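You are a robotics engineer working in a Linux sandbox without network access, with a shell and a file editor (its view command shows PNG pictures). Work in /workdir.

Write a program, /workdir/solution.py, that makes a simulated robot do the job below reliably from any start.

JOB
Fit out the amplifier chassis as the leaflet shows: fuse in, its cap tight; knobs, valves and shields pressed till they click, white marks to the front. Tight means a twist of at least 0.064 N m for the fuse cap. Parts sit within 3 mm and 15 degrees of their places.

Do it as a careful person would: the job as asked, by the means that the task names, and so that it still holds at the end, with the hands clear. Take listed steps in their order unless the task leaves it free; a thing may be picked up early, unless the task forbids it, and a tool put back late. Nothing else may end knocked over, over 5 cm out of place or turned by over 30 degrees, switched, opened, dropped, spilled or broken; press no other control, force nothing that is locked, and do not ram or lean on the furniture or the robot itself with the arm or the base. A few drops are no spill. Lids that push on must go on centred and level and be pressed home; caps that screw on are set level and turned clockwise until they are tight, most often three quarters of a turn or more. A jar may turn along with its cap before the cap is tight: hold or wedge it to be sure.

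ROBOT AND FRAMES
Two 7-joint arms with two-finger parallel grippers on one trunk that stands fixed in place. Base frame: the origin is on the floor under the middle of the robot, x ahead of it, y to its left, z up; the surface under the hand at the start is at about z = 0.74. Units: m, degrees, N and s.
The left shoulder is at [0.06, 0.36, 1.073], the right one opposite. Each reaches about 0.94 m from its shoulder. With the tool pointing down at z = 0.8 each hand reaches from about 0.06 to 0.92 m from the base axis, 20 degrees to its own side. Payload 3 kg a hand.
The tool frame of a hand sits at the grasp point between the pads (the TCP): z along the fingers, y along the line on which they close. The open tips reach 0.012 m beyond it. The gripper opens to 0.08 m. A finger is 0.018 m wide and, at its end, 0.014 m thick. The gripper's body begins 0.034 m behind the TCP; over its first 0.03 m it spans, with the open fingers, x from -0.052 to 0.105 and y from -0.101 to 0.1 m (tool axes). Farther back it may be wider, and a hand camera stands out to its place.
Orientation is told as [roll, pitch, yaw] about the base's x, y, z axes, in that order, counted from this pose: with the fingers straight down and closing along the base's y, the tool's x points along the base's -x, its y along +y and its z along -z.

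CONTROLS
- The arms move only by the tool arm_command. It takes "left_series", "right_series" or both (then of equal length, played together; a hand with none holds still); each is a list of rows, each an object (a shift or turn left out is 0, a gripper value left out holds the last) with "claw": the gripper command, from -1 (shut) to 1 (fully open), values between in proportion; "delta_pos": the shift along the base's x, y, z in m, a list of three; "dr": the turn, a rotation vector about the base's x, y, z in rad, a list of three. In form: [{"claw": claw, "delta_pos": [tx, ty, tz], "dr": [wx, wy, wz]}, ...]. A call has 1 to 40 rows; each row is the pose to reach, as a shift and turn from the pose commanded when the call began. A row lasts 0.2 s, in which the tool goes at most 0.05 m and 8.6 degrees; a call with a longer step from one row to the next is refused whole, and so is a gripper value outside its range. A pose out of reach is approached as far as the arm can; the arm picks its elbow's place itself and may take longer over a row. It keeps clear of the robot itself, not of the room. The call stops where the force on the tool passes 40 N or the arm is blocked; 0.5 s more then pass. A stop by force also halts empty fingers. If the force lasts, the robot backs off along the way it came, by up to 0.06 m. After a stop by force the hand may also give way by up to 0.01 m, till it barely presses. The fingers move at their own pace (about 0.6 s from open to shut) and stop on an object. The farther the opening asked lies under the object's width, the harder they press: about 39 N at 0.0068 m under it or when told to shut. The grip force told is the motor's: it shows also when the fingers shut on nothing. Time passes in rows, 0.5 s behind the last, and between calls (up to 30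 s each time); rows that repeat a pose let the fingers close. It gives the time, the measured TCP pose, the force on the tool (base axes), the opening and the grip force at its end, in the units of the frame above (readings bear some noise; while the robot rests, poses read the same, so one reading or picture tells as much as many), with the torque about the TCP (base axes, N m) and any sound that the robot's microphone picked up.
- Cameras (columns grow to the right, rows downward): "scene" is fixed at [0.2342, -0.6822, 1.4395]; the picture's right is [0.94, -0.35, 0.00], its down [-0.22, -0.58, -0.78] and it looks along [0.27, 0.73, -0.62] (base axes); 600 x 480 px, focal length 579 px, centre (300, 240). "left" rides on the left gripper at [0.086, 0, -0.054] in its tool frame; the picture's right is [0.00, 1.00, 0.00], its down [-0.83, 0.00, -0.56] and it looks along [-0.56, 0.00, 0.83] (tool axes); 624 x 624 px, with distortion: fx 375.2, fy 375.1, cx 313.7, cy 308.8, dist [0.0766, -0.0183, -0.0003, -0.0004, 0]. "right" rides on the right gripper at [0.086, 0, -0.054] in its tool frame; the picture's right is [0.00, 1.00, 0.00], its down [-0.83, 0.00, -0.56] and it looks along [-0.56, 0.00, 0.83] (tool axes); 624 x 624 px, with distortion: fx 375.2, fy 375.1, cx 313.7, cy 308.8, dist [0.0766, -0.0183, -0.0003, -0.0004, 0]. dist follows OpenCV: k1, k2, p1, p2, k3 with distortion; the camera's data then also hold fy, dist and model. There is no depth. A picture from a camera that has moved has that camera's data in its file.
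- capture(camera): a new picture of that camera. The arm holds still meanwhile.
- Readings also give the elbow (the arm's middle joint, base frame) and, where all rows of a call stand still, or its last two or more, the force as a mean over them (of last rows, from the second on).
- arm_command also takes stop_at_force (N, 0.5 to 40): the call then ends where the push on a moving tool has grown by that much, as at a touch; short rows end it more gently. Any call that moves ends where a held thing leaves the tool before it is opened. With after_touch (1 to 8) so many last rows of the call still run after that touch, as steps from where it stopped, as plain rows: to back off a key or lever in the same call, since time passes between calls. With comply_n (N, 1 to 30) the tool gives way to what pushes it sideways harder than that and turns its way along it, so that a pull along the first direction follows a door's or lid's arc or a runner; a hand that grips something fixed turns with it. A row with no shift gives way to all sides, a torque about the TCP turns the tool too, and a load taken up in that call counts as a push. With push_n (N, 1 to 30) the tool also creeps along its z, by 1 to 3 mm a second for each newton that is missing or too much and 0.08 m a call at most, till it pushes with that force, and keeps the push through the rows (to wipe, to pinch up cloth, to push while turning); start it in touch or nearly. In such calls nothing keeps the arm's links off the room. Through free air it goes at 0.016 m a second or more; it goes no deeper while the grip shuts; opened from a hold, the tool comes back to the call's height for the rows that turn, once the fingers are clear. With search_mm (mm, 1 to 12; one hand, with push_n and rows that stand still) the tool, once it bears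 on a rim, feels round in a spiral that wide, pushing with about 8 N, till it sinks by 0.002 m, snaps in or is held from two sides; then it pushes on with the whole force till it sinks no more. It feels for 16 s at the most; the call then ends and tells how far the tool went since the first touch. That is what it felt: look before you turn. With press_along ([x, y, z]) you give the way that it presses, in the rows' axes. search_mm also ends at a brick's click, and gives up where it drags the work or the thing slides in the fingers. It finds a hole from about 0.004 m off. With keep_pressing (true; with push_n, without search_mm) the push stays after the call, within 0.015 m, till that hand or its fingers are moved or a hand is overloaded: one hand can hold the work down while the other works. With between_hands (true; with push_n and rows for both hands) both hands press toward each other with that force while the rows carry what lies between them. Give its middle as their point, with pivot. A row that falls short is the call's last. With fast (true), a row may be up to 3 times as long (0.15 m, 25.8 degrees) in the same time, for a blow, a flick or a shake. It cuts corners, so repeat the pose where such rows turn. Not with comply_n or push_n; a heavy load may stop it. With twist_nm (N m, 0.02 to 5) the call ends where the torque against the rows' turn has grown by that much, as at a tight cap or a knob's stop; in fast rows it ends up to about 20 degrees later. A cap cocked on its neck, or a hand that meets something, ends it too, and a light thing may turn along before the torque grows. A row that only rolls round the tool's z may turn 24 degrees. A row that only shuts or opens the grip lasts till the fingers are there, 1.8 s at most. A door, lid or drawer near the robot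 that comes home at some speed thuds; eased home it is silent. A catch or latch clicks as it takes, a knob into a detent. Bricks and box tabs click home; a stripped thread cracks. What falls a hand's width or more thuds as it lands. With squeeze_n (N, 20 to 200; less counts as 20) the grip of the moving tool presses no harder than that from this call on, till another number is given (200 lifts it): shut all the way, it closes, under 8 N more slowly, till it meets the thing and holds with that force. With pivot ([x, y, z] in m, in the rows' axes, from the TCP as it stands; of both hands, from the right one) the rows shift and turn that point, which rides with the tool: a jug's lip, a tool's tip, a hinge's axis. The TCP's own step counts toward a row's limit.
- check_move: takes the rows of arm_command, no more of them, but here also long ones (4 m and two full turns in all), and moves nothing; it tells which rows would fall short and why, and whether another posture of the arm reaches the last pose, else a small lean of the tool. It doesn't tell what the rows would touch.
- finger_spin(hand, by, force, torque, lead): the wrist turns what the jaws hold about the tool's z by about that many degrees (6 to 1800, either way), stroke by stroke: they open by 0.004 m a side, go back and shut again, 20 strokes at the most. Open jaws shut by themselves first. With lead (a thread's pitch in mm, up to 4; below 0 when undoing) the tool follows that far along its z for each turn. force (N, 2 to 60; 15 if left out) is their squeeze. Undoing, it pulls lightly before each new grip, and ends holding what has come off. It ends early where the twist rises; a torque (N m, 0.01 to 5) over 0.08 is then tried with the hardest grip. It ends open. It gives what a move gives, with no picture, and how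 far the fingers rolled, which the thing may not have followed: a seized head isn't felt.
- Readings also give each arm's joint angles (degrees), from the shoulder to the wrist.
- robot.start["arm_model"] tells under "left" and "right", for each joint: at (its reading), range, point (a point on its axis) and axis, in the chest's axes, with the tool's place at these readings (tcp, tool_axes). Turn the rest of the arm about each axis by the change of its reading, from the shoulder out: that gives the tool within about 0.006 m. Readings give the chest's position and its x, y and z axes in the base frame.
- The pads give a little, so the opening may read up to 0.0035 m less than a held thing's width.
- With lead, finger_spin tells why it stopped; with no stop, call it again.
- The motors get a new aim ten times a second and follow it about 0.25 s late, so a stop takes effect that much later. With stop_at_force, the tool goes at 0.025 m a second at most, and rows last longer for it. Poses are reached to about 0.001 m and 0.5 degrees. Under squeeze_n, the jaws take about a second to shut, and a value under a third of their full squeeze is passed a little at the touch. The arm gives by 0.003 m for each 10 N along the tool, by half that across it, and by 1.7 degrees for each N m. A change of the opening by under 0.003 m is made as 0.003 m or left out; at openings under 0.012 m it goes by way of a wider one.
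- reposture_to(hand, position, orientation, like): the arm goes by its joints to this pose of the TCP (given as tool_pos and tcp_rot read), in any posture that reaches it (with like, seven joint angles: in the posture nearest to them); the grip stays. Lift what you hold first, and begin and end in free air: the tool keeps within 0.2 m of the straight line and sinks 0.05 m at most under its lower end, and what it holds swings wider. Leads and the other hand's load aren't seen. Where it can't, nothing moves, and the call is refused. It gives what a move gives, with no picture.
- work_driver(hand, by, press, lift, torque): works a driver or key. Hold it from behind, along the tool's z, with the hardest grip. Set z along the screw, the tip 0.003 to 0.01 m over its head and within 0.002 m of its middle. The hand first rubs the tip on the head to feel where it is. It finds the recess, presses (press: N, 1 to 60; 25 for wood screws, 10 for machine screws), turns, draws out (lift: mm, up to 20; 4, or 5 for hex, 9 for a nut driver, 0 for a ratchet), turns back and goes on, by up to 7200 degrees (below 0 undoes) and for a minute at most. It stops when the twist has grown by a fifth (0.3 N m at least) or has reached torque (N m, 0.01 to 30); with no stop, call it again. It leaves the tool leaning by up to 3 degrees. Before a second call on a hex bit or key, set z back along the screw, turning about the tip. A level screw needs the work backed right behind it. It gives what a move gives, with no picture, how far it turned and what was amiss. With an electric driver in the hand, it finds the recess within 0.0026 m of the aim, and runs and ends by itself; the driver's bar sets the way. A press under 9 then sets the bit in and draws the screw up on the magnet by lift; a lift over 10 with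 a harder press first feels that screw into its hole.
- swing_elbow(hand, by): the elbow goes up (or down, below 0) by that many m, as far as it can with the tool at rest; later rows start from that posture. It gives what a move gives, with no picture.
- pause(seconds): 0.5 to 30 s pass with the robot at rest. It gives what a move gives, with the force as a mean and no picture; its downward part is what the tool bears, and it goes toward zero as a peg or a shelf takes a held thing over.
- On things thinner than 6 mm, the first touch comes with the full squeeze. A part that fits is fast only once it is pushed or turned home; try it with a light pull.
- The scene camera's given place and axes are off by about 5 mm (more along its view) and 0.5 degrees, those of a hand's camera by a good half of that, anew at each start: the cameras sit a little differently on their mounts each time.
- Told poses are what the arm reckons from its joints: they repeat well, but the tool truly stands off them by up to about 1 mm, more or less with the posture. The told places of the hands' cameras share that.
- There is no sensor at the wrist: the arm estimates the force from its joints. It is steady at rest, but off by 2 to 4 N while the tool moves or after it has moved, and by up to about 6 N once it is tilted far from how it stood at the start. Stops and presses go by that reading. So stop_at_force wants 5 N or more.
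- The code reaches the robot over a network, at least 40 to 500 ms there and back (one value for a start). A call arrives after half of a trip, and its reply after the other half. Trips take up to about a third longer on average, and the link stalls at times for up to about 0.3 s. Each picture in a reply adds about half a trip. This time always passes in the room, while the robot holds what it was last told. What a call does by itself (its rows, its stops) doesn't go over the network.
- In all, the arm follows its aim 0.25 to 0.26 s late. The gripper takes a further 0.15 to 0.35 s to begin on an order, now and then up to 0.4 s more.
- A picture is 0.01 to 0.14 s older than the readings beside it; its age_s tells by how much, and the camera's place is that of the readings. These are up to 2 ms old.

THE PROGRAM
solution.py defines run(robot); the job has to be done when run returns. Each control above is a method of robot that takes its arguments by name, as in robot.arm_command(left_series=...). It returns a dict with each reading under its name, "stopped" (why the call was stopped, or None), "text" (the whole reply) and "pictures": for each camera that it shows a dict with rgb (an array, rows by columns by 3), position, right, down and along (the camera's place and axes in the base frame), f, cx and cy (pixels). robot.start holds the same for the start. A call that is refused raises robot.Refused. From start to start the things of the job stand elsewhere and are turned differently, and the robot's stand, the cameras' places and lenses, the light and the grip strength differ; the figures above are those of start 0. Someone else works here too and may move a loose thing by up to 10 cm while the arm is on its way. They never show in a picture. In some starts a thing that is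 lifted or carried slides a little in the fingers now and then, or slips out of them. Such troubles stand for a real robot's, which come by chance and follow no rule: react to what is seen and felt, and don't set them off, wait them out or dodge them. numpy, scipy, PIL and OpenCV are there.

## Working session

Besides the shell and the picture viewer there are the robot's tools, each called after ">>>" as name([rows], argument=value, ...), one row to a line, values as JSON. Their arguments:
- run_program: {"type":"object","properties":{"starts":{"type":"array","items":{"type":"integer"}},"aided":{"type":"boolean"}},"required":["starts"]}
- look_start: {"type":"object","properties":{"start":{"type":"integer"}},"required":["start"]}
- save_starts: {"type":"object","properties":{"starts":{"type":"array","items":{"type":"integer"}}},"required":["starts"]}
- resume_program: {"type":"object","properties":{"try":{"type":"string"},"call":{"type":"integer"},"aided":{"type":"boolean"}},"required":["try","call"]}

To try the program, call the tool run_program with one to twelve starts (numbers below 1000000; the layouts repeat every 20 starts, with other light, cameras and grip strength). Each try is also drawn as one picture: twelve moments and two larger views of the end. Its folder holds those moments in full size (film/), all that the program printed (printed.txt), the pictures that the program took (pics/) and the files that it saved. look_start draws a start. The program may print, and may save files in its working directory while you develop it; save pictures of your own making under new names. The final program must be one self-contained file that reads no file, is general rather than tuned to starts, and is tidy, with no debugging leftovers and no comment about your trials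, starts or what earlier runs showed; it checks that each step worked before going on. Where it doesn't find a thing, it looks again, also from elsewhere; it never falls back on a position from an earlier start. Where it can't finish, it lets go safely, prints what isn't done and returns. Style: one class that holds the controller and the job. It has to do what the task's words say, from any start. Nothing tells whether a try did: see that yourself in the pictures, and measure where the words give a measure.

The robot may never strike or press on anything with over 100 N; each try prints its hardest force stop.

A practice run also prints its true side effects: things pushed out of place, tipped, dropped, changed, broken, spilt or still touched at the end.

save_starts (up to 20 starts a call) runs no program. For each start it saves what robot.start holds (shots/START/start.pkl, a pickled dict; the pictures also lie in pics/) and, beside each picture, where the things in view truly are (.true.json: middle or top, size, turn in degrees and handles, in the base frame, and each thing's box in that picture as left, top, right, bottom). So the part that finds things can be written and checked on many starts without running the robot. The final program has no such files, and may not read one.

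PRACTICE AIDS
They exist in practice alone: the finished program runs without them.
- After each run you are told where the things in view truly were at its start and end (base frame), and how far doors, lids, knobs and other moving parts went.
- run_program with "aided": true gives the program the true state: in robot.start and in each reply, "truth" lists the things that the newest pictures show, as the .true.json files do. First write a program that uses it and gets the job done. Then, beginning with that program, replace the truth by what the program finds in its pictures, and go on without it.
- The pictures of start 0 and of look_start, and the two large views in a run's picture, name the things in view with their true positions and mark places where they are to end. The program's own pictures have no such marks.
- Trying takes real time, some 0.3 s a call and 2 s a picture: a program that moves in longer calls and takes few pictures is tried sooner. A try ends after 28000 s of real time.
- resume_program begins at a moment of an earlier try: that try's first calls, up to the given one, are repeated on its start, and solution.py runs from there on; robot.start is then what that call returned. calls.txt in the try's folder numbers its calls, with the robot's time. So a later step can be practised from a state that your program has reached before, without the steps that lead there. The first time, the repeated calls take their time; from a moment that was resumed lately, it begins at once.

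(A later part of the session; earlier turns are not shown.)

```bash
cd /workdir; ls; ls dev; ls -d tries/* 2>/dev/null | tail -8; wc -l dev/see.py dev/act.py dev/debug.py; cat dev/build.sh; cat dev/lg.py
```

```text
dev
pics
runs
shots
solution.py
start0
truth_all.py
act.py
act_014.py
act_024.py
act_028.py
act_030.py
act_034.py
act_037.py
act_038.py
aided1.py
ba0.pkl
ba1.pkl
ba2.pkl
base.py
build.sh
c1.py
c2.py
c3.py
c4.py
cal.pkl
cal13.pkl
cam.py
core.py
cr.py
crop.py
d1.py
d2.py
data.py
debug.py
dim_cap.pkl
dim_fuse.pkl
dim_knob.pkl
dim_power.pkl
dim_rect.pkl
dim_shield.pkl
dim_small.pkl
dims.py
drops.py
drops2.py
em.py
en.py
fit.py
fs.py
h1.py
h2.py
held.pkl
k1.py
kn.py
lg.py
ly.py
m1.py
mc.py
mkheld.py
model.py
mont.py
p1.py
p2.py
p3.py
ph.py
q1.py
q2.py
q3.py
q4.py
q5.py
q6.py
rl.py
rs.py
s1.py
s2.py
see.py
see_014.py
see_024.py
see_028.py
see_030.py
see_034.py
see_037.py
see_038.py
slides.py
sm.py
sol_014.py
sq.py
st.py
t1.py
t2.py
t3.py
t4.py
t5.py
t6.py
t7.py
t8.py
te.py
v.py
v1.py
v2.py
v3.py
v4.py
v5.py
v6.py
vis.py
x1.py
x2.py
y1.py
  557 dev/see.py
  721 dev/act.py
  135 dev/debug.py
 1413 total
cd /workdir; cat dev/see.py dev/act.py > dev/core.py
if [ "$1" = final ]; then cp dev/core.py solution.py; else cat dev/core.py dev/debug.py $@ > solution.py; fi
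python -m pyflakes dev/core.py 2>/dev/null; python -c "
import ast;ast.parse(open('solution.py').read())
import sys; sys.path.insert(0,'dev'); import core; print(len(core.BODY),len(core.FINGER))"
import sys,re,glob
# lg.py run step [all]
f=glob.glob(f'runs/{sys.argv[1]}*/log.txt')[0] if '/' not in sys.argv[1] else sys.argv[1]
steps=re.split(r'(?m)^(?===)',open(f).read())
for n in sys.argv[2].split(','):
    for l in steps[int(n)].split('\n'):
        if 'all' not in sys.argv:
            if l.startswith('    t=') and not re.search(r'stop_at|push_n|NOT|heard',l): continue
            if 'observe x6' in l or 'observe x10' in l or 'observe x4' in l: continue
            if l.startswith('    picture'): print('p'+l.split()[1],end=''); continue
        l=re.sub(r"the force on the tool changed.*","",l); l=l.replace("'press_along': [0, 0, -1], ","").replace('stop_at_force','stop').replace(' foot shift','').replace('true tilt','T').replace('-0.0 ','0 ').replace('.0 ',' ')
        print(re.sub(r' +',' ',l)[:210])
```

```bash
cd /workdir; cat dev/see.py
```

```text
from itertools import combinations
from types import SimpleNamespace as Item

import cv2
import numpy as np
from scipy.optimize import least_squares
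from scipy.signal import argrelmin
from scipy.spatial.transform import Rotation

COARSE, FINE = (3, 3, 2, 2, 1.3, 1.3), (2, 1.3, 1.3, 1.3, 0.8, 0.8, 0.8, 0.8)
SURE, LIKELY = 0.55, 0.2  # qualities of a part's fit to the pictures
UP = np.array([0.0, 0.0, 1.0])
TABLE, BOARD, RACK, PLATE = 0.740, 0.749, 0.763, 0.801
MOUNT = np.array([[0, -0.8258, -0.5640, 0.0863], [1, 0, 0, 0], [0, -0.5640, 0.8258, -0.0545], [0, 0, 0, 1]])
SHAFTS = [(-0.055, y) for y in (0.11, 0.055, 0.0, -0.055)]
SMALL_SOCKETS = [(-0.006, y) for y in (0.0, 0.055, 0.11)]
LARGE_SOCKETS = [(0.048, y) for y in (-0.052, 0.058, 0.003)]
HOLDER = (-0.006, -0.075)
TICKS = np.array([(x - gap, y, 0.8017) for row, gap in ((SHAFTS, 0.0165), (SMALL_SOCKETS, 0.0172), (LARGE_SOCKETS, 0.02305)) for x, y in row])


def upright(place, yaw=0.0):
    pose = np.eye(4)
    pose[:3, :3], pose[:3, 3] = Rotation.from_euler("z", yaw, degrees=True).as_matrix(), place
    return pose


def heading(direction):
    return np.degrees(np.arctan2(direction[..., 1], direction[..., 0]))


def carry(pose, points):
    return np.asarray(points) @ np.swapaxes(pose[..., :3, :3], -1, -2) + pose[..., None, :3, 3]


def grid(*spans):
    return np.stack(np.meshgrid(*spans, indexing="ij"), -1)


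def lathe(outline, count=16):
    return np.array([(r * np.cos(a), r * np.sin(a), h) for r, h in outline for a in np.arange(count) * 2 * np.pi / count])


def block(*spans):
    return grid(*spans).reshape(-1, 3)


def post(place, radius, top):
    return lathe([(radius, PLATE), (radius, top)]) + (*place, 0)


FITTINGS = ([block((0.02, 0.076), (-0.155, -0.085), (PLATE, 0.863)), block((0.026, 0.072), (0.096, 0.153), (PLATE, 0.851)),
             post(HOLDER, 0.008, 0.821), post((-0.034, -0.128), 0.006, 0.811)] + [post(p, 0.004, 0.817) for p in SHAFTS] + [post(p, 0.0075, 0.804) for p in SHAFTS]
            + [post(p, 0.0125, 0.810) for p in SMALL_SOCKETS] + [post(p, 0.018, 0.814) for p in LARGE_SOCKETS])
PRINT = [block((x - 0.003, x + 0.003), span, [PLATE]) for x, span in ((-0.0665, (-0.152, -0.112)), (-0.055, (-0.097, -0.068)), (-0.055, (-0.042, -0.014)),
                                                                  (-0.055, (0.02, 0.04)), (-0.055, (0.075, 0.095)), (-0.008, (-0.123, -0.088)))]
PRINT += [block((0.125, 0.3), (y, y + 0.1), (TABLE, 0.85)) for y in np.arange(-4, 4) / 10]  # the leaflet
CASE = block((-0.08, 0.08), (-0.16, 0.16), (BOARD, PLATE))
BENCH = [block((-0.23, 0.5), (-0.8, 0.8), (0.7, TABLE)), block((-0.185, 0.105), (-0.35, 0.35), (TABLE, BOARD)),
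         block((-0.15, 0.04), (-0.246, -0.21), (BOARD, 0.762)), block((-0.15, 0.01), (0.212, 0.238), (BOARD, 0.759)),
         block((-0.14, -0.11), (-0.32, -0.29), (BOARD, 0.765))]
WORKPLACE = ((-0.23, 0.125), (-0.48, 0.48))
RACKS = {"rectifier": ((-0.15, 0.04), (-0.238, -0.218)), "power valve": ((-0.15, 0.04), (-0.238, -0.218)),
         "small valve": ((-0.15, 0.01), (0.215, 0.235)), "fuse": ((-0.135, -0.115), (-0.315, -0.295))}


def shape(outline, skins, rims, marks=(), holes=(), discs=()):
    """Probes on a turned part, from its outline (radius, height in mm; from the foot to the top)."""
    nodes = np.array(outline, float) / 1000
    runs = np.diff(nodes, axis=0)
    sizes = np.linalg.norm(runs, axis=1)
    normals = runs[:, ::-1] * (1, -1) / sizes[:, None]
    radius, length = nodes.max(0)
    step = np.sqrt(radius * length) / 8
    sides, rings, paint, faces = [], [], [], []
    for k, (run, size, normal, skin) in enumerate(zip(runs, sizes, normals, skins.split())):
        n = int(size / step + 1)
        if normal[0] > 0.2:
            sides += [(*(nodes[k] + run * (i + 0.5) / n), *normal, side, size / n) for i in range(n) for side in (-1, 1)]
        if k:
            n = max(int(2 * np.pi * nodes[k, 0] / step), 12)
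            rings += [(*nodes[k], *normals[k - 1], *normal, 2 * np.pi * (i + 0.5) / n, 2 * np.pi * nodes[k, 0] / n, k in rims, k in holes) for i in range(n)]
        n = int(size / step / 2 + 1)
        for r, h in nodes[k] + run * (np.arange(n)[:, None] + 0.5) / n:
            m = max(int(np.pi * r / step), 6)
            faces += [(r, h, *normal, a, 2 * np.pi * r / m * size / n, list(SKINS).index(skin))
                      for a in 2 * np.pi * ((np.arange(m) + 0.5) / m - 0.5) if abs(a) < 1.57 or abs(normal[1]) > 0.1]
    for r, h in np.array(discs, float).reshape(-1, 2) / 1000:
        rings += [(r, h, 1, 0, 1, 0, a, r * 0.3, 1, 0) for a in np.arange(-1.35, 1.4, 0.3)]
    for width, line in marks:
        line, half = np.array(line, float) / 1000, width / 2000
        for k, (a, b) in enumerate(zip(line, line[1:])):
            size = np.linalg.norm(b - a)
            n, (dr, dh) = int(size / step * 1.5 + 1), (b - a) / size
            paint += [(r, side * half, h, side * dr, 0, side * dh, dh, 0, -dr, size / n)
                      for r, h in a + (b - a) * (np.arange(n)[:, None] + 0.5) / n for side in (-1, 1)]
            paint += [(r, 0, h, 0, side, 0, dh, 0, -dr, 2 * half) for (r, h), side, end in ((a, 1, k == 0), (b, -1, k == len(line) - 2)) if end]
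    return dict(radius=radius, length=length, step=step, hull=lathe([(radius, h) for h in np.linspace(0, length, 5)]), marked=bool(marks),
                sides=np.array(sides).T, rings=np.array(rings, float).T, faces=np.array(faces).T, paint=np.array(paint).reshape(-1, 10))


# Ranges of warmth and of lightness, both counted from the board's, and how much a match tells.
SKINS = {"black": (-0.7, -0.15, -9, 0.2, 1), "red": (0.42, 9, -9, 9, 1), "white": (-0.7, -0.17, 0, 9, 1), "steel": (-0.7, -0.15, -0.6, 9, 1),
         "chrome": (-0.75, -0.15, -9, 9, 1), "glass": (-0.8, -0.08, -9, 9, 0.7), "hole": (-9, 9, -9, -0.7, 1)}
KNOB = dict(outline=[(0, 0), (3.2, 0), (10.8, 0), (10.8, 13.5), (9.1, 17), (0, 17)], rims=(1, 2, 3, 4), holes=(1,),
            marks=[(2.25, [(9.9, 17.3), (0.15, 17.3)]), (2.35, [(11, 0.35), (11, 14.3)])])
KINDS = {
    "black knob": Item(**shape(skins="hole black black black black", **KNOB)),
    "red knob": Item(**shape(skins="hole red red red red", **KNOB)),
    "fuse": Item(**shape([(0, 0), (2.8, 0), (2.8, 5.8), (2.8, 26), (2.8, 31.8), (0, 31.8)], "steel steel glass steel steel", (1, 2, 3, 4))),
    "fuse cap": Item(**shape([(0, 0.3), (7, 0.3), (10.5, 0.3), (10.5, 21.5), (9.8, 23.6), (0, 23.6)], "hole white white white white", (1, 2, 3, 4), holes=(1,))),
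    "small valve": Item(**shape([(0, 8.5), (10.25, 8.5), (10.25, 41.4), (10.25, 48), (9.1, 51.5), (5.75, 53.5), (0, 53.5)], "glass glass chrome chrome chrome chrome", (1,),
                                [(2.4, [(10.6, 10.25), (10.6, 47.3), (8.8, 52), (2.85, 54.7)])], discs=[(8.75, 15.65), (8.75, 41.4)])),
    "shield": Item(**shape([(0, 0), (12.6, 0), (13.45, 0), (13.45, 58), (12, 61), (5.9, 61), (0, 61)], "hole steel glass steel steel hole", (1, 2, 4, 5), holes=(1, 5))),
    "rectifier": Item(**shape([(0, 10.3), (15.3, 10.3), (15.5, 33), (13.3, 34.5), (13.3, 73.7), (10.95, 80), (5.85, 82.4), (0, 83)], "red red red glass chrome chrome chrome", (1, 2),
                              [(2.4, [(13.4, 36.65), (13.4, 74.7), (11.4, 80.5), (3.9, 83.45)]), (3.4, [(16.1, 11.5), (16.1, 29.2)])], discs=[(11.55, 42.1), (11.55, 69.45)])),
    "power valve": Item(**shape([(0, 10), (15.3, 10), (15.5, 32.75), (14.9, 34.25), (14.9, 89.35), (12.4, 95.35), (7.2, 98.3), (0, 99)], "black black black glass chrome chrome chrome", (1, 2),
                                [(2.4, [(15.1, 34.85), (15.1, 88.9), (12.7, 95.5), (4.1, 99.3)]), (3.4, [(16.1, 10.65), (16.1, 26.25)])], discs=[(12, 43.2), (12, 81.25)])),
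}


# How each part is handled: the grip's height above its foot and the opening read there, the foot's height in a rack,
# on meeting its seat, when it is let go and at home, and its places in the leaflet's order.
for name, grip, width, racked, rim, release, home, places in (
        ("black knob", 0.017, 0.0211, None, 0.815, 0.805, 0.804, SHAFTS[:3]),
        ("red knob", 0.017, 0.0211, None, 0.815, 0.805, 0.804, SHAFTS[3:]),
        ("fuse", 0.031, 0.005, 0.749, 0.821, 0.805, 0.801, [HOLDER]),
        ("fuse cap", 0.021, 0.020, None, 0.821, 0.816, 0.813, [HOLDER]),
        ("small valve", 0.045, 0.0201, 0.752, 0.810, 0.804, 0.803, SMALL_SOCKETS),
        ("shield", 0.054, 0.0286, None, 0.810, 0.802, 0.801, SMALL_SOCKETS),
        ("rectifier", 0.071, 0.0258, 0.7505, 0.814, 0.804, 0.803, LARGE_SOCKETS[:1]),
        ("power valve", 0.087, 0.0289, 0.7505, 0.814, 0.804, 0.803, LARGE_SOCKETS[1:])):
    vars(KINDS[name]).update(grip=grip, width=width, racked=racked, rim=rim, release=release, home=home, places=places)


def make_view(picture, opening):
    left, _, right = np.linalg.svd(np.array([picture["right"], picture["down"], picture["along"]], float).T)
    told = upright(picture["position"])
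    told[:3, :3] = left @ right
    view = Item(rgb=picture["rgb"].astype(np.float32), told=told, pose=told, tool=told @ np.linalg.inv(MOUNT), blurred={},
                focal=np.array([picture["f"], picture.get("fy", picture["f"])]), centre=np.array([picture["cx"], picture["cy"]]),
                dist=np.array(picture.get("dist", np.zeros(5)), float), opening=opening)
    return mounted(view, np.zeros(6))


def mounted(view, lens):
    shift = upright(lens[:3])
    shift[:3, :3] = Rotation.from_rotvec(lens[3:]).as_matrix()
    view.pose = view.told @ shift
    view.eye = view.pose[:3, 3]
    return view


def project(view, points):
    local = (points - view.eye) @ view.pose[:3, :3]
    depth = np.maximum(local[..., 2], 1e-3)
    x, y = local[..., 0] / depth, local[..., 1] / depth
    r2 = np.minimum(x * x + y * y, 2.0)
    k1, k2, p1, p2, k3 = view.dist
    gain = 1 + r2 * (k1 + r2 * (k2 + r2 * k3)) + 2 * (p1 * y + p2 * x)
    return np.stack([x * gain + p2 * r2, y * gain + p1 * r2], -1) * view.focal + view.centre


def sample(image, pixels):
    count = pixels.size // 2
    rows = np.zeros((count // 256 + 1, 256, 2), np.float32)
    rows.reshape(-1, 2)[:count] = pixels.reshape(-1, 2)
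    return cv2.remap(image, rows, None, cv2.INTER_LINEAR).reshape(-1, *image.shape[2:])[:count].reshape(pixels.shape[:-1] + image.shape[2:])


def uncovered(view, solids, margin=7):
    mask = np.ones(view.rgb.shape[:2], np.float32)
    for solid in solids:
        if ((solid - view.eye) @ view.pose[:3, 2]).min() > 0.01:
            cv2.fillConvexPoly(mask, cv2.convexHull(project(view, solid).round().astype(np.int32)), 0)
    return cv2.GaussianBlur(cv2.erode(mask, np.ones((margin, margin)), borderValue=0), (0, 0), 1)


def mask_fingers(view):
    pad = block((-0.009, 0.009), (0, 0.0145), (-0.005, 0.012))
    link = np.array([(x, y, z) for x in (-0.0105, 0.0105) for y, z in ((0.007, 0), (0.0145, 0), (0.016, -0.022), (0.027, -0.018), (0.016, -0.045), (0.027, -0.045))])
    view.free = uncovered(view, [carry(view.tool, (piece + (0, view.opening / 2, 0)) * (1, side, 1)) for side in (-1, 1) for piece in (pad, link)], 7 if view.opening > 0.01 else 1)
    view.free[-30:] = 0


def classify(view, frame):
    """Tells for each pixel how well it fits each skin; the board and the chassis give the white balance."""
    red, green, blue = cv2.split(np.log(cv2.GaussianBlur(view.rgb, (0, 0), 1.2) + 8))
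    red = np.where(red > np.log(252), np.maximum(red, 1.6 * green - 0.6 * blue), red)
    tint = cv2.merge([1.5 * red - green - 0.5 * blue, 0.53 * red - green + 0.47 * blue, green])
    spots = block(np.arange(-0.18, 0.1, 0.005), np.arange(-0.345, 0.345, 0.005), [BOARD])
    plate = (np.abs(spots[:, :2]) < (0.08, 0.16)).all(1)
    spots[plate, 2] = PLATE
    pixels = project(view, carry(frame, spots))
    found = sample(tint, pixels) - np.outer(plate, (-0.97, -0.19, 0.09))
    usable = (sample(view.free, pixels) > 0.9) & (np.abs(found[:, 0] - 0.54) < 0.2)
    warmth, purple, light = cv2.split(tint - np.float32(np.median(found[usable], 0) if usable.sum() > 30 else (0.54, 0, 4.5)))
    view.skins = [weight * np.clip(np.min([(warmth - a) / 0.06, (b - warmth) / 0.06, (light - c) / 0.25, (d - light) / 0.25, (purple + 0.06) / 0.03], 0), -1, 1)
                  for a, b, c, d, weight in SKINS.values()]


def facing(poses, eye):
    local = np.einsum("ki,kij->kj", eye - poses[:, :3, 3], poses[:, :3, :3])
    return local, np.hypot(local[:, :1], local[:, 1:2]) + 1e-9, np.arctan2(local[:, 1:2], local[:, :1])


def visible(view, points, pixels):
    """How far each point is in view: not masked, not inside the ground and not behind the chassis."""
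    sight = view.eye - points
    brink = points + sight * np.clip((PLATE - points[..., 2:]) / np.maximum(sight[..., 2:], 0.001), 0, 1)
    return sample(view.free, pixels) * (points[..., 2] > np.maximum(level(view.ground, points), level(view.ground, brink)) - 0.005)


def face_evidence(view, kind, poses):
    """How well the part's faces fit the picture's colours at each pose: marks from -1 to 1 and their weights."""
    local, away, bearing = facing(poses, view.eye)
    r, h, nr, nh, angle, area, skin = kind.faces
    seen = np.maximum(nr * (away * np.cos(angle) - r) + nh * (local[:, 2:] - h), 0) / np.hypot(away, local[:, 2:] - h)
    c, s = np.cos(bearing + angle), np.sin(bearing + angle)
    points = carry(poses, np.stack([r * c, r * s, h + 0 * c], -1))
    pixels = project(view, points)
    skyward = np.maximum(nr * (c * poses[:, 2, :1] + s * poses[:, 2, 1:2]) + nh * poses[:, 2, 2:3], 0)
    marks = np.zeros_like(seen)
    for k in np.unique(skin):
        marks[:, skin == k] = sample(view.skins[int(k)], pixels[:, skin == k])
    return marks, area * seen * (0.3 + 0.7 * skyward) / 0.002 * visible(view, points, pixels)


def edge_probes(kind, poses, eye, paint):
    """Points, tangents, lengths and expected contrast of the part's outline, rims and white mark, as seen from the eye."""
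    local, away, bearing = facing(poses, eye)
    r, h, nr, nh, side, size = kind.sides
    cosine = (r * nr + (h - local[:, 2:]) * nh) / (away * nr)
    angle = bearing + side * np.arccos(np.clip(cosine, -1, 1))
    c, s = np.cos(angle), np.sin(angle)
    groups = [(np.stack([r * c, r * s, h + 0 * c], -1), np.stack([-nh * c, -nh * s, nr + 0 * c], -1), size * (np.abs(cosine) < 1), 0 * c)]
    r, h, nr, nh, mr, mh, angle, size, rim, hole = kind.rings
    below, above = [n * (away * np.cos(angle) - r) + m * (local[:, 2:] - h) > 0 for n, m in ((nr, nh), (mr, mh))]
    c, s = np.cos(bearing + angle), np.sin(bearing + angle)
    groups.append((np.stack([r * c, r * s, h + 0 * c], -1), np.stack([-s, c, 0 * c], -1), size * np.where(rim > 0, below | above, below != above), 0 * c - hole * np.sign(nh)))
    if paint and kind.marked:
        sight = local[:, None] - kind.paint[:, :3]
        seen = np.clip(2.5 * (sight * kind.paint[:, 6:9]).sum(-1) / np.linalg.norm(sight, axis=-1) - 0.3, 0, 1)
        groups.append((kind.paint[:, :3] + 0 * sight, kind.paint[:, 3:6] + 0 * sight, 2 * kind.paint[:, 9] * seen, 1 + 0 * seen))
< truncated lines 245-278 >
...ms)
    return (total + 10 * hidden) / (seen + 10)


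def climb(score, spread, blurs, count=60):
    """Maximises score(offsets, blur) by resampling round the best trials, on ever sharper pictures."""
    random = np.random.default_rng(0)
    best, root = np.zeros(len(spread)), np.diag(spread)
    for blur in blurs:
        noise = random.standard_normal((count // 2, len(best))) @ root
        trials = best + np.vstack([noise, -noise])
        steps = trials[np.argsort(-score(trials, blur))[:count // 6]] - best
        root = np.linalg.cholesky(0.7 * steps.T @ steps / len(steps) + 0.3 * root.T @ root).T
        best = best + steps.mean(0)
    return best


def nudged(pose, offsets, pivot, axes=np.eye(3)):
    """The pose shifted along (mm) and leaned about (degrees) the given axes, then spun about its own; pivot is a height on the part."""
    offsets = np.atleast_2d(offsets)
    poses = np.tile(pose, (len(offsets), 1, 1))
    lean, spin = Rotation.from_rotvec(offsets[:, 3:6] @ axes.T, degrees=True), Rotation.from_rotvec(offsets[:, 6:] * UP, degrees=True)
    poses[:, :3, :3] = lean.as_matrix() @ pose[:3, :3] @ spin.as_matrix()
    poses[:, :3, 3] += offsets[:, :3] @ axes.T / 1000 + pivot * (pose[:3, 2] - poses[:, :3, 2])
    return poses


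def refine(views, kind, pose, spread, blurs, pivot=None, axes=np.eye(3), stiffness=1.0, **terms):
    pivot = kind.length / 2 if pivot is None else pivot
    spread = np.array(spread, float) + 1e-3

    def score(offsets, blur):
        return agreement(views, kind, nudged(pose, offsets, pivot, axes), blur, **terms)[0] - stiffness * ((offsets / spread) ** 2).sum(1)

    return nudged(pose, climb(score, spread, blurs), pivot, axes)[0]


def find_mark(views, kind, pose, stiffness=0.0):
    spins = np.arange(-180, 180, 3)
    poses = nudged(pose, np.outer(spins, np.eye(7)[6]), 0)
    return poses[(agreement(views, kind, poses, 1.3, faces=False)[0] - stiffness * np.abs(spins)).argmax()]


def wrap(angle):
    return (angle + 180) % 360 - 180


def relief(solids, margin=0.0):
    """A map of the solids' tops, one cell a millimetre, with the solids grown by the margin."""
    tops = np.zeros((1300, 1800), np.float32)
    for solid in sorted(solids, key=lambda solid: solid[:, 2].max()):
        corners = cv2.convexHull(((solid[:, 1::-1] + (0.9, 0)) * 1000).round().astype(np.int32))
        top = float(solid[:, 2].max() + (margin if np.ptp(solid[:, 0]) < 0.12 else min(margin, 0.002)))
        cv2.fillConvexPoly(tops, corners, top)
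        cv2.polylines(tops, [corners], True, top, max(int(2000 * margin), 1))
    return tops


def level(tops, points):
    cells = np.clip(((points[..., :2] + (0, 0.9)) * 1000).round().astype(int), 0, np.array(tops.shape) - 1)
    return tops[cells[..., 0], cells[..., 1]]


def attitude(pose):
    return "standing" if pose[2, 2] > 0.7 else "inverted" if pose[2, 2] < -0.7 else "lying"


def lying(kind, place, yaw, slope=0):
    """The pose of a part that lies with its middle at this place."""
    pose = upright(place)
    pose[:3, :3] = Rotation.from_euler("yz", (90 - slope, yaw), degrees=True).as_matrix()
    return pose @ upright(-kind.length / 2 * UP)


def perches(kind, ground, spots, yaw):
    """The poses in which the part can rest on its side, level or leaning, with its middle over these spots."""
    slopes, (r, h) = np.arange(-50, 51, 10), kind.sides[:2, ::2] - [[0], [kind.length / 2]]
    c, s = np.cos(np.radians(slopes))[:, None], np.sin(np.radians(slopes))[:, None]
    heights = (level(ground, spots[:, None, None] + (h * c + r * s)[..., None] * upright(UP, yaw)[:3, 0]) - h * s + r * c).max(-1)
    spot, slope = argrelmin(heights, axis=1)
    poses = np.array([lying(kind, np.zeros(3), yaw, angle) for angle in slopes])[slope]
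    poses[:, :3, 3] += np.c_[spots[spot, :2], heights[spot, slope]]
    return poses


def spine(kind, pose):
    return carry(pose, np.linspace(0.1, 0.9, 7)[:, None] * kind.length * UP)


def guesses(views, kind, ground, spots, attitudes):
    """For each attitude, the poses in which the part could rest at these spots and which the pictures' colours support."""
    likeness = [np.max([view.skins[int(k)] for k in np.unique(kind.faces[6])], 0) * view.free for view in views]

    def votes(points):
        return sum(sample(image, project(view, points)) for view, image in zip(views, likeness))

    spots = np.c_[spots, level(ground, spots)]
    spots = spots[(spots[:, 2] > 0) & (spots[:, 2] < PLATE + 0.025)]
    for way in attitudes:
        if way == "lying":
            middles = spots[np.max([votes(spots + (kind.radius + kind.length * k / 10) * UP) for k in range(4)], 0) > 0.2]
            poses = np.concatenate([perches(kind, ground, middles, yaw) for yaw in range(0, 360, 15)])
            poses = poses[poses[:, 2, 3] < PLATE + 0.04]
            yield poses[np.argsort(-votes(spine(kind, poses)).sum(1))[:1200]]
        else:
            feet = spots.copy()
            if kind.racked and way == "standing":
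                feet[np.abs(spots[:, 2] - RACK) < 0.006, 2] = kind.racked
            feet = feet[votes(feet + 0.95 * kind.length * UP) > 0.5]
            poses = np.tile(np.diag([1.0, 1, 1, 1] if way == "standing" else [1.0, -1, -1, 1]), (len(feet), 1, 1))
            poses[:, :3, 3] = feet + (way == "inverted") * kind.length * UP
            yield poses


def middle(kind, pose):
    return pose[..., :3, 3] + pose[..., :3, 2] * kind.length / 2


def proposals(views, name, ground, frame, anywhere, count):
    """The best fitting poses of this kind of part: where and how such parts are laid out, or anywhere on the bench and any way up."""
    kind = KINDS[name]
    spans = WORKPLACE if anywhere else RACKS.get(name, WORKPLACE)
    spots = carry(frame, block(*[np.arange(a, b, max(0.3 * kind.radius, 0.0015)) for a, b in spans], [0]))[:, :2]
    spots = spots if anywhere else spots[level(ground, spots) < PLATE - 0.01]
    attitudes = ("standing", "lying", "inverted")[:(2 if name == "fuse" else 3) if anywhere else 1 if kind.marked or kind.racked else 2]
    for poses in filter(len, guesses(views, kind, ground, spots, attitudes)):
        scores = np.concatenate([agreement(views, kind, poses[k:k + 200], 2, paint=False)[0] for k in range(0, len(poses), 200)])
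        for _ in range(count):
            best = poses[scores.argmax()]
            if scores.max() <= 0:
                break
            scores[np.linalg.norm(middle(kind, poses) - middle(kind, best), axis=1) < max(2 * kind.radius, 0.01)] = 0
            spread = (2, 2, 2, 6, 6, 6, 0) if attitude(best) == "lying" else (1.5, 1.5, 0, 0, 0, 0, 0)
            yield Item(name=name, kind=kind, pose=refine(views, kind, best, spread, (2, 2, 2, 1.3, 1.3, 1.3), paint=False, stiffness=3))


def masked(views, solids):
    return [Item(**{**vars(view), "free": view.free * uncovered(view, solids)}) for view in views]


def solid(part):
    return carry(part.pose, part.kind.hull)


def detect(views, names, ground, frame, anywhere):
    """Picks parts of these names one by one, each time the one that best explains what is left in the pictures."""
    names, found = list(names), []
    pool = [part for name in dict.fromkeys(names) for part in proposals(views, name, ground, frame, anywhere, names.count(name) + 2)]
    while True:
        for part in pool:
            part.score, part.seen = np.ravel(agreement(views, part.kind, part.pose[None], 1.3, paint=False))
        pool = [part for part in pool if part.name in names and part.score > 0.3 * part.seen + 20 + 10 * anywhere]
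        if not pool:
            return found + (detect(views, names, ground, frame, anywhere) if found and names else [])
        pool.sort(key=lambda part: part.score ** 2 / part.seen)
        found.append(pool.pop())
        names.remove(found[-1].name)
        views = masked(views, [solid(found[-1])])


def hole_evidence(view, kind, poses):
    marks, weights = edge_evidence(view, kind, poses, 1.3, False)
    return 1000 * (marks * weights * (edge_probes(kind, poses, view.eye, False)[3] != 0)).sum(1)


def propped(kind, pose, ground):
    return np.ptp(level(ground, spine(kind, pose))) > 0.001


def freedom(views, kind, pose):
    """How far a part that rests like this may shift, lean and spin in a fit; it takes several pictures to tell how a propped one lies."""
    if attitude(pose) != "lying":
        return np.array((1, 1, 0, 0, 0, 0, 0))
    return np.array((2, 2, 2, 5, 5, 5, 0) if len(views) > 2 and propped(kind, pose, views[0].ground) else (1, 1, 0.3, 0.4, 0.4, 2, 0))


def rivals(kind, pose, ground):
    """The poses worth trying for a part seen like this, the likeliest first; a squat part looks much the same standing and lying."""
    spot = np.r_[middle(kind, pose)[:2], level(ground, middle(kind, pose))]
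    prone = [lying(kind, spot + kind.radius * UP, heading(pose[:3, 2]) + turn) for turn in range(0, 360, 45)]
    if attitude(pose) == "lying":
        poses = [pose if propped(kind, pose, ground) else prone[0], *prone[1:], upright(spot)]
    else:
        poses = [pose, *prone]
    return poses if kind.length < 3 * kind.radius else poses[:1]


def observe(views, part, spread):
    """Fits a resting part to the pictures, which end is which and white mark included, and tells how well it fits."""
    kind, ground = part.kind, views[0].ground
    poses = np.array([refine(views, kind, pose, spread * freedom(views, kind, pose), COARSE, paint=False) for pose in rivals(kind, part.pose, ground)])
    pose = poses[(quality(views, kind, poses, paint=False) - 0.05 * (np.arange(len(poses)) > 0)).argmax()]
    ends, prone, play = [pose], attitude(pose) == "lying", freedom(views, kind, pose)
    if not kind.racked or kind.marked and prone and len(views) > 2:
        ends.append(refine(views, kind, pose @ upright(kind.length * UP) * (1, -1, -1, 1), spread * play, COARSE, paint=False))
    ends = np.array([find_mark(views, kind, end) if kind.marked else end for end in ends])
    pose = ends[(quality(views, kind, ends) + 0.01 * sum(hole_evidence(view, kind, ends) for view in views) - 0.05 * np.arange(len(ends))).argmax()]
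    if prone:
        pose[2, 3] += max(level(ground, middle(kind, pose)) + kind.radius - middle(kind, pose)[2], 0)
    part.pose = refine(views, kind, pose, 0.8 * play + 3 * np.eye(7)[6], FINE, faces=False)
    return quality(views, kind, part.pose[None], hidden=SURE)[0]


def jaw_axes(view):
    across = view.tool[:3, 1]
    return np.c_[np.cross(across, UP), across, UP]


def track_held(view, kind, pose):
    """Where the part sits in the fingers now: it may have slid down, spun and tipped between the pads."""
    axes, pivot = jaw_axes(view), (view.tool[:3, 3] - pose[:3, 3]) @ pose[:3, 2]
    pose = refine([view], kind, pose, (0.2, 0.2, 0, 0, 0, 0, 0), FINE[3:], pivot, axes, paint=False, faces=False)
    drops, spin = np.arange(3, min(1000 * (pivot - kind.length) - 10, -5), -0.75), 0
    for leans, paint in (([0], False), (np.arange(-6, 7, 1.5), True)):
        slips = np.zeros((len(drops) * len(leans), 7))
        slips[:, [2, 4, 6]] = block(drops, leans, [spin])
        doubt = (slips != 0) @ (0, 0, 0.05, 0, 0.1, 0, 0) + np.abs(slips) @ (0, 0, 0.002, 0, 0.004, 0, 0)
        slip = slips[(quality([view], kind, nudged(pose, slips, pivot, axes), 1, paint=paint, faces=False) - doubt).argmax()]
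        if kind.marked:
            slips = slip * (1, 1, 1, 1, 1, 1, 0) + np.outer(np.arange(-90, 91, 3), np.eye(7)[6])
            slip = slips[(agreement([view], kind, nudged(pose, slips, pivot, axes), 1.3, faces=False)[0] - 0.7 * np.abs(slips[:, 6])).argmax()]
            spin = slip[6]
    spread = (0.2, 0.2, 0, 0, 0, 0, 1) + (slip != 0) * (0, 0, 0.4, 0, 0.7, 0, 1)
    return refine([view], kind, nudged(pose, slip, pivot, axes)[0], spread, FINE[3:], pivot, axes, faces=False)


def find_chassis(views):
    """The chassis' frame to about a centimetre, from the pattern of its teal top, and the score of that match."""
    xs, ys = np.arange(0.15, 1.05, 0.002), np.arange(-0.6, 0.6, 0.002)
    teal, count = 0, 0
    for view in views:
        red, green, blue = cv2.split(np.log(cv2.GaussianBlur(view.rgb, (0, 0), 1) + 10))
        pixels = project(view, grid(xs, ys, [PLATE])[:, :, 0])
        teal = teal + sample(np.clip(4 * (green + blue) - 8 * red - 0.8, -1, 1), pixels)
        count = count + sample(np.ones_like(red), pixels)
    matches = []
    for turn in range(-30, 31, 3):
        spots = grid(*[np.arange(-100, 101) * 0.002] * 2) @ upright(UP, turn)[:2, :2]
        holes = level(FITTING_TOPS, spots + (0.5, 0)) > 0
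        top = (np.abs(spots) < (0.078, 0.155)).all(-1) & ~holes
        match = cv2.filter2D(teal / np.maximum(count, 1), -1, np.float32(top / top.sum() - holes / holes.sum()), borderType=cv2.BORDER_CONSTANT)
        i, j = np.unravel_index(match.argmax(), match.shape)
        matches.append((match[i, j], xs[i], ys[j], turn))
    score, x, y, turn = max(matches)
    return upright((x, y, 0), turn), score


def find_ticks(view, frame, reach):
    """The white ticks in front of the shafts and sockets: rows of place on the chassis and pixel."""
    step, found = 0.00025, []
    template = cv2.GaussianBlur(np.pad(np.ones((25, 11), np.float32), ((6, 6), (9, 9))), (0, 0), 1.6)
    n = int(reach / step)
    for tick in TICKS:
        pixels = project(view, carry(frame, tick + step * grid(np.arange(-18 - n, 19 + n), np.arange(-14 - n, 15 + n), [0])[:, :, 0]))
        match = cv2.matchTemplate(sample(view.rgb, pixels)[..., 0].copy(), template, cv2.TM_CCOEFF_NORMED)
        i, j = np.unravel_index(match.argmax(), match.shape)
        if match[i, j] > 0.85 and 0 < i < 2 * n and 0 < j < 2 * n and sample(view.free, pixels[i + 18, j + 14]) > 0.9:
            peak = [k - n + (a - c) / (a + c - 2 * b) / 2 for k, (a, b, c) in ((i, match[i - 1:i + 2, j]), (j, match[i, j - 1:j + 2]))]
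            found.append((*tick, *project(view, carry(frame, [tick + step * np.r_[peak, 0]]))[0]))
    return np.array(found).reshape(-1, 5)


def calibrate(views, frame, lens, trust, reach):
    """Fits the chassis' frame, and the camera's seat on its mount as far as it isn't trusted yet, to the ticks; tells how many agree."""
    def unpack(x):
        return frame @ upright((*x[:2] / 1000, 0), x[2]), lens + (1 - trust) * x[3:] / 1000

    def errors(x):
        moved, seat = unpack(x)
        misfits = [project(mounted(view, seat), carry(moved, ticks[:, :3])) - ticks[:, 3:] for view, ticks in zip(views, seen)]
        return np.r_[2 * np.concatenate(misfits).ravel(), x / (10, 10, 0.5 if trust else 10, 4, 4, 4, 8, 8, 8)]

    x = np.zeros(9)
    for span in (reach, 0.002):
        seen = [find_ticks(mounted(view, unpack(x)[1]), unpack(x)[0], span) for view in views]
        x = least_squares(errors, x, loss="soft_l1").x
    return *unpack(x), int((np.abs(errors(x)[:-9]).reshape(-1, 2).max(1) < 4).sum())


FITTING_TOPS = relief([fitting + (0.5, 0, 0) for fitting in FITTINGS + [post(SHAFTS[3], 0.013, PLATE)]])
```

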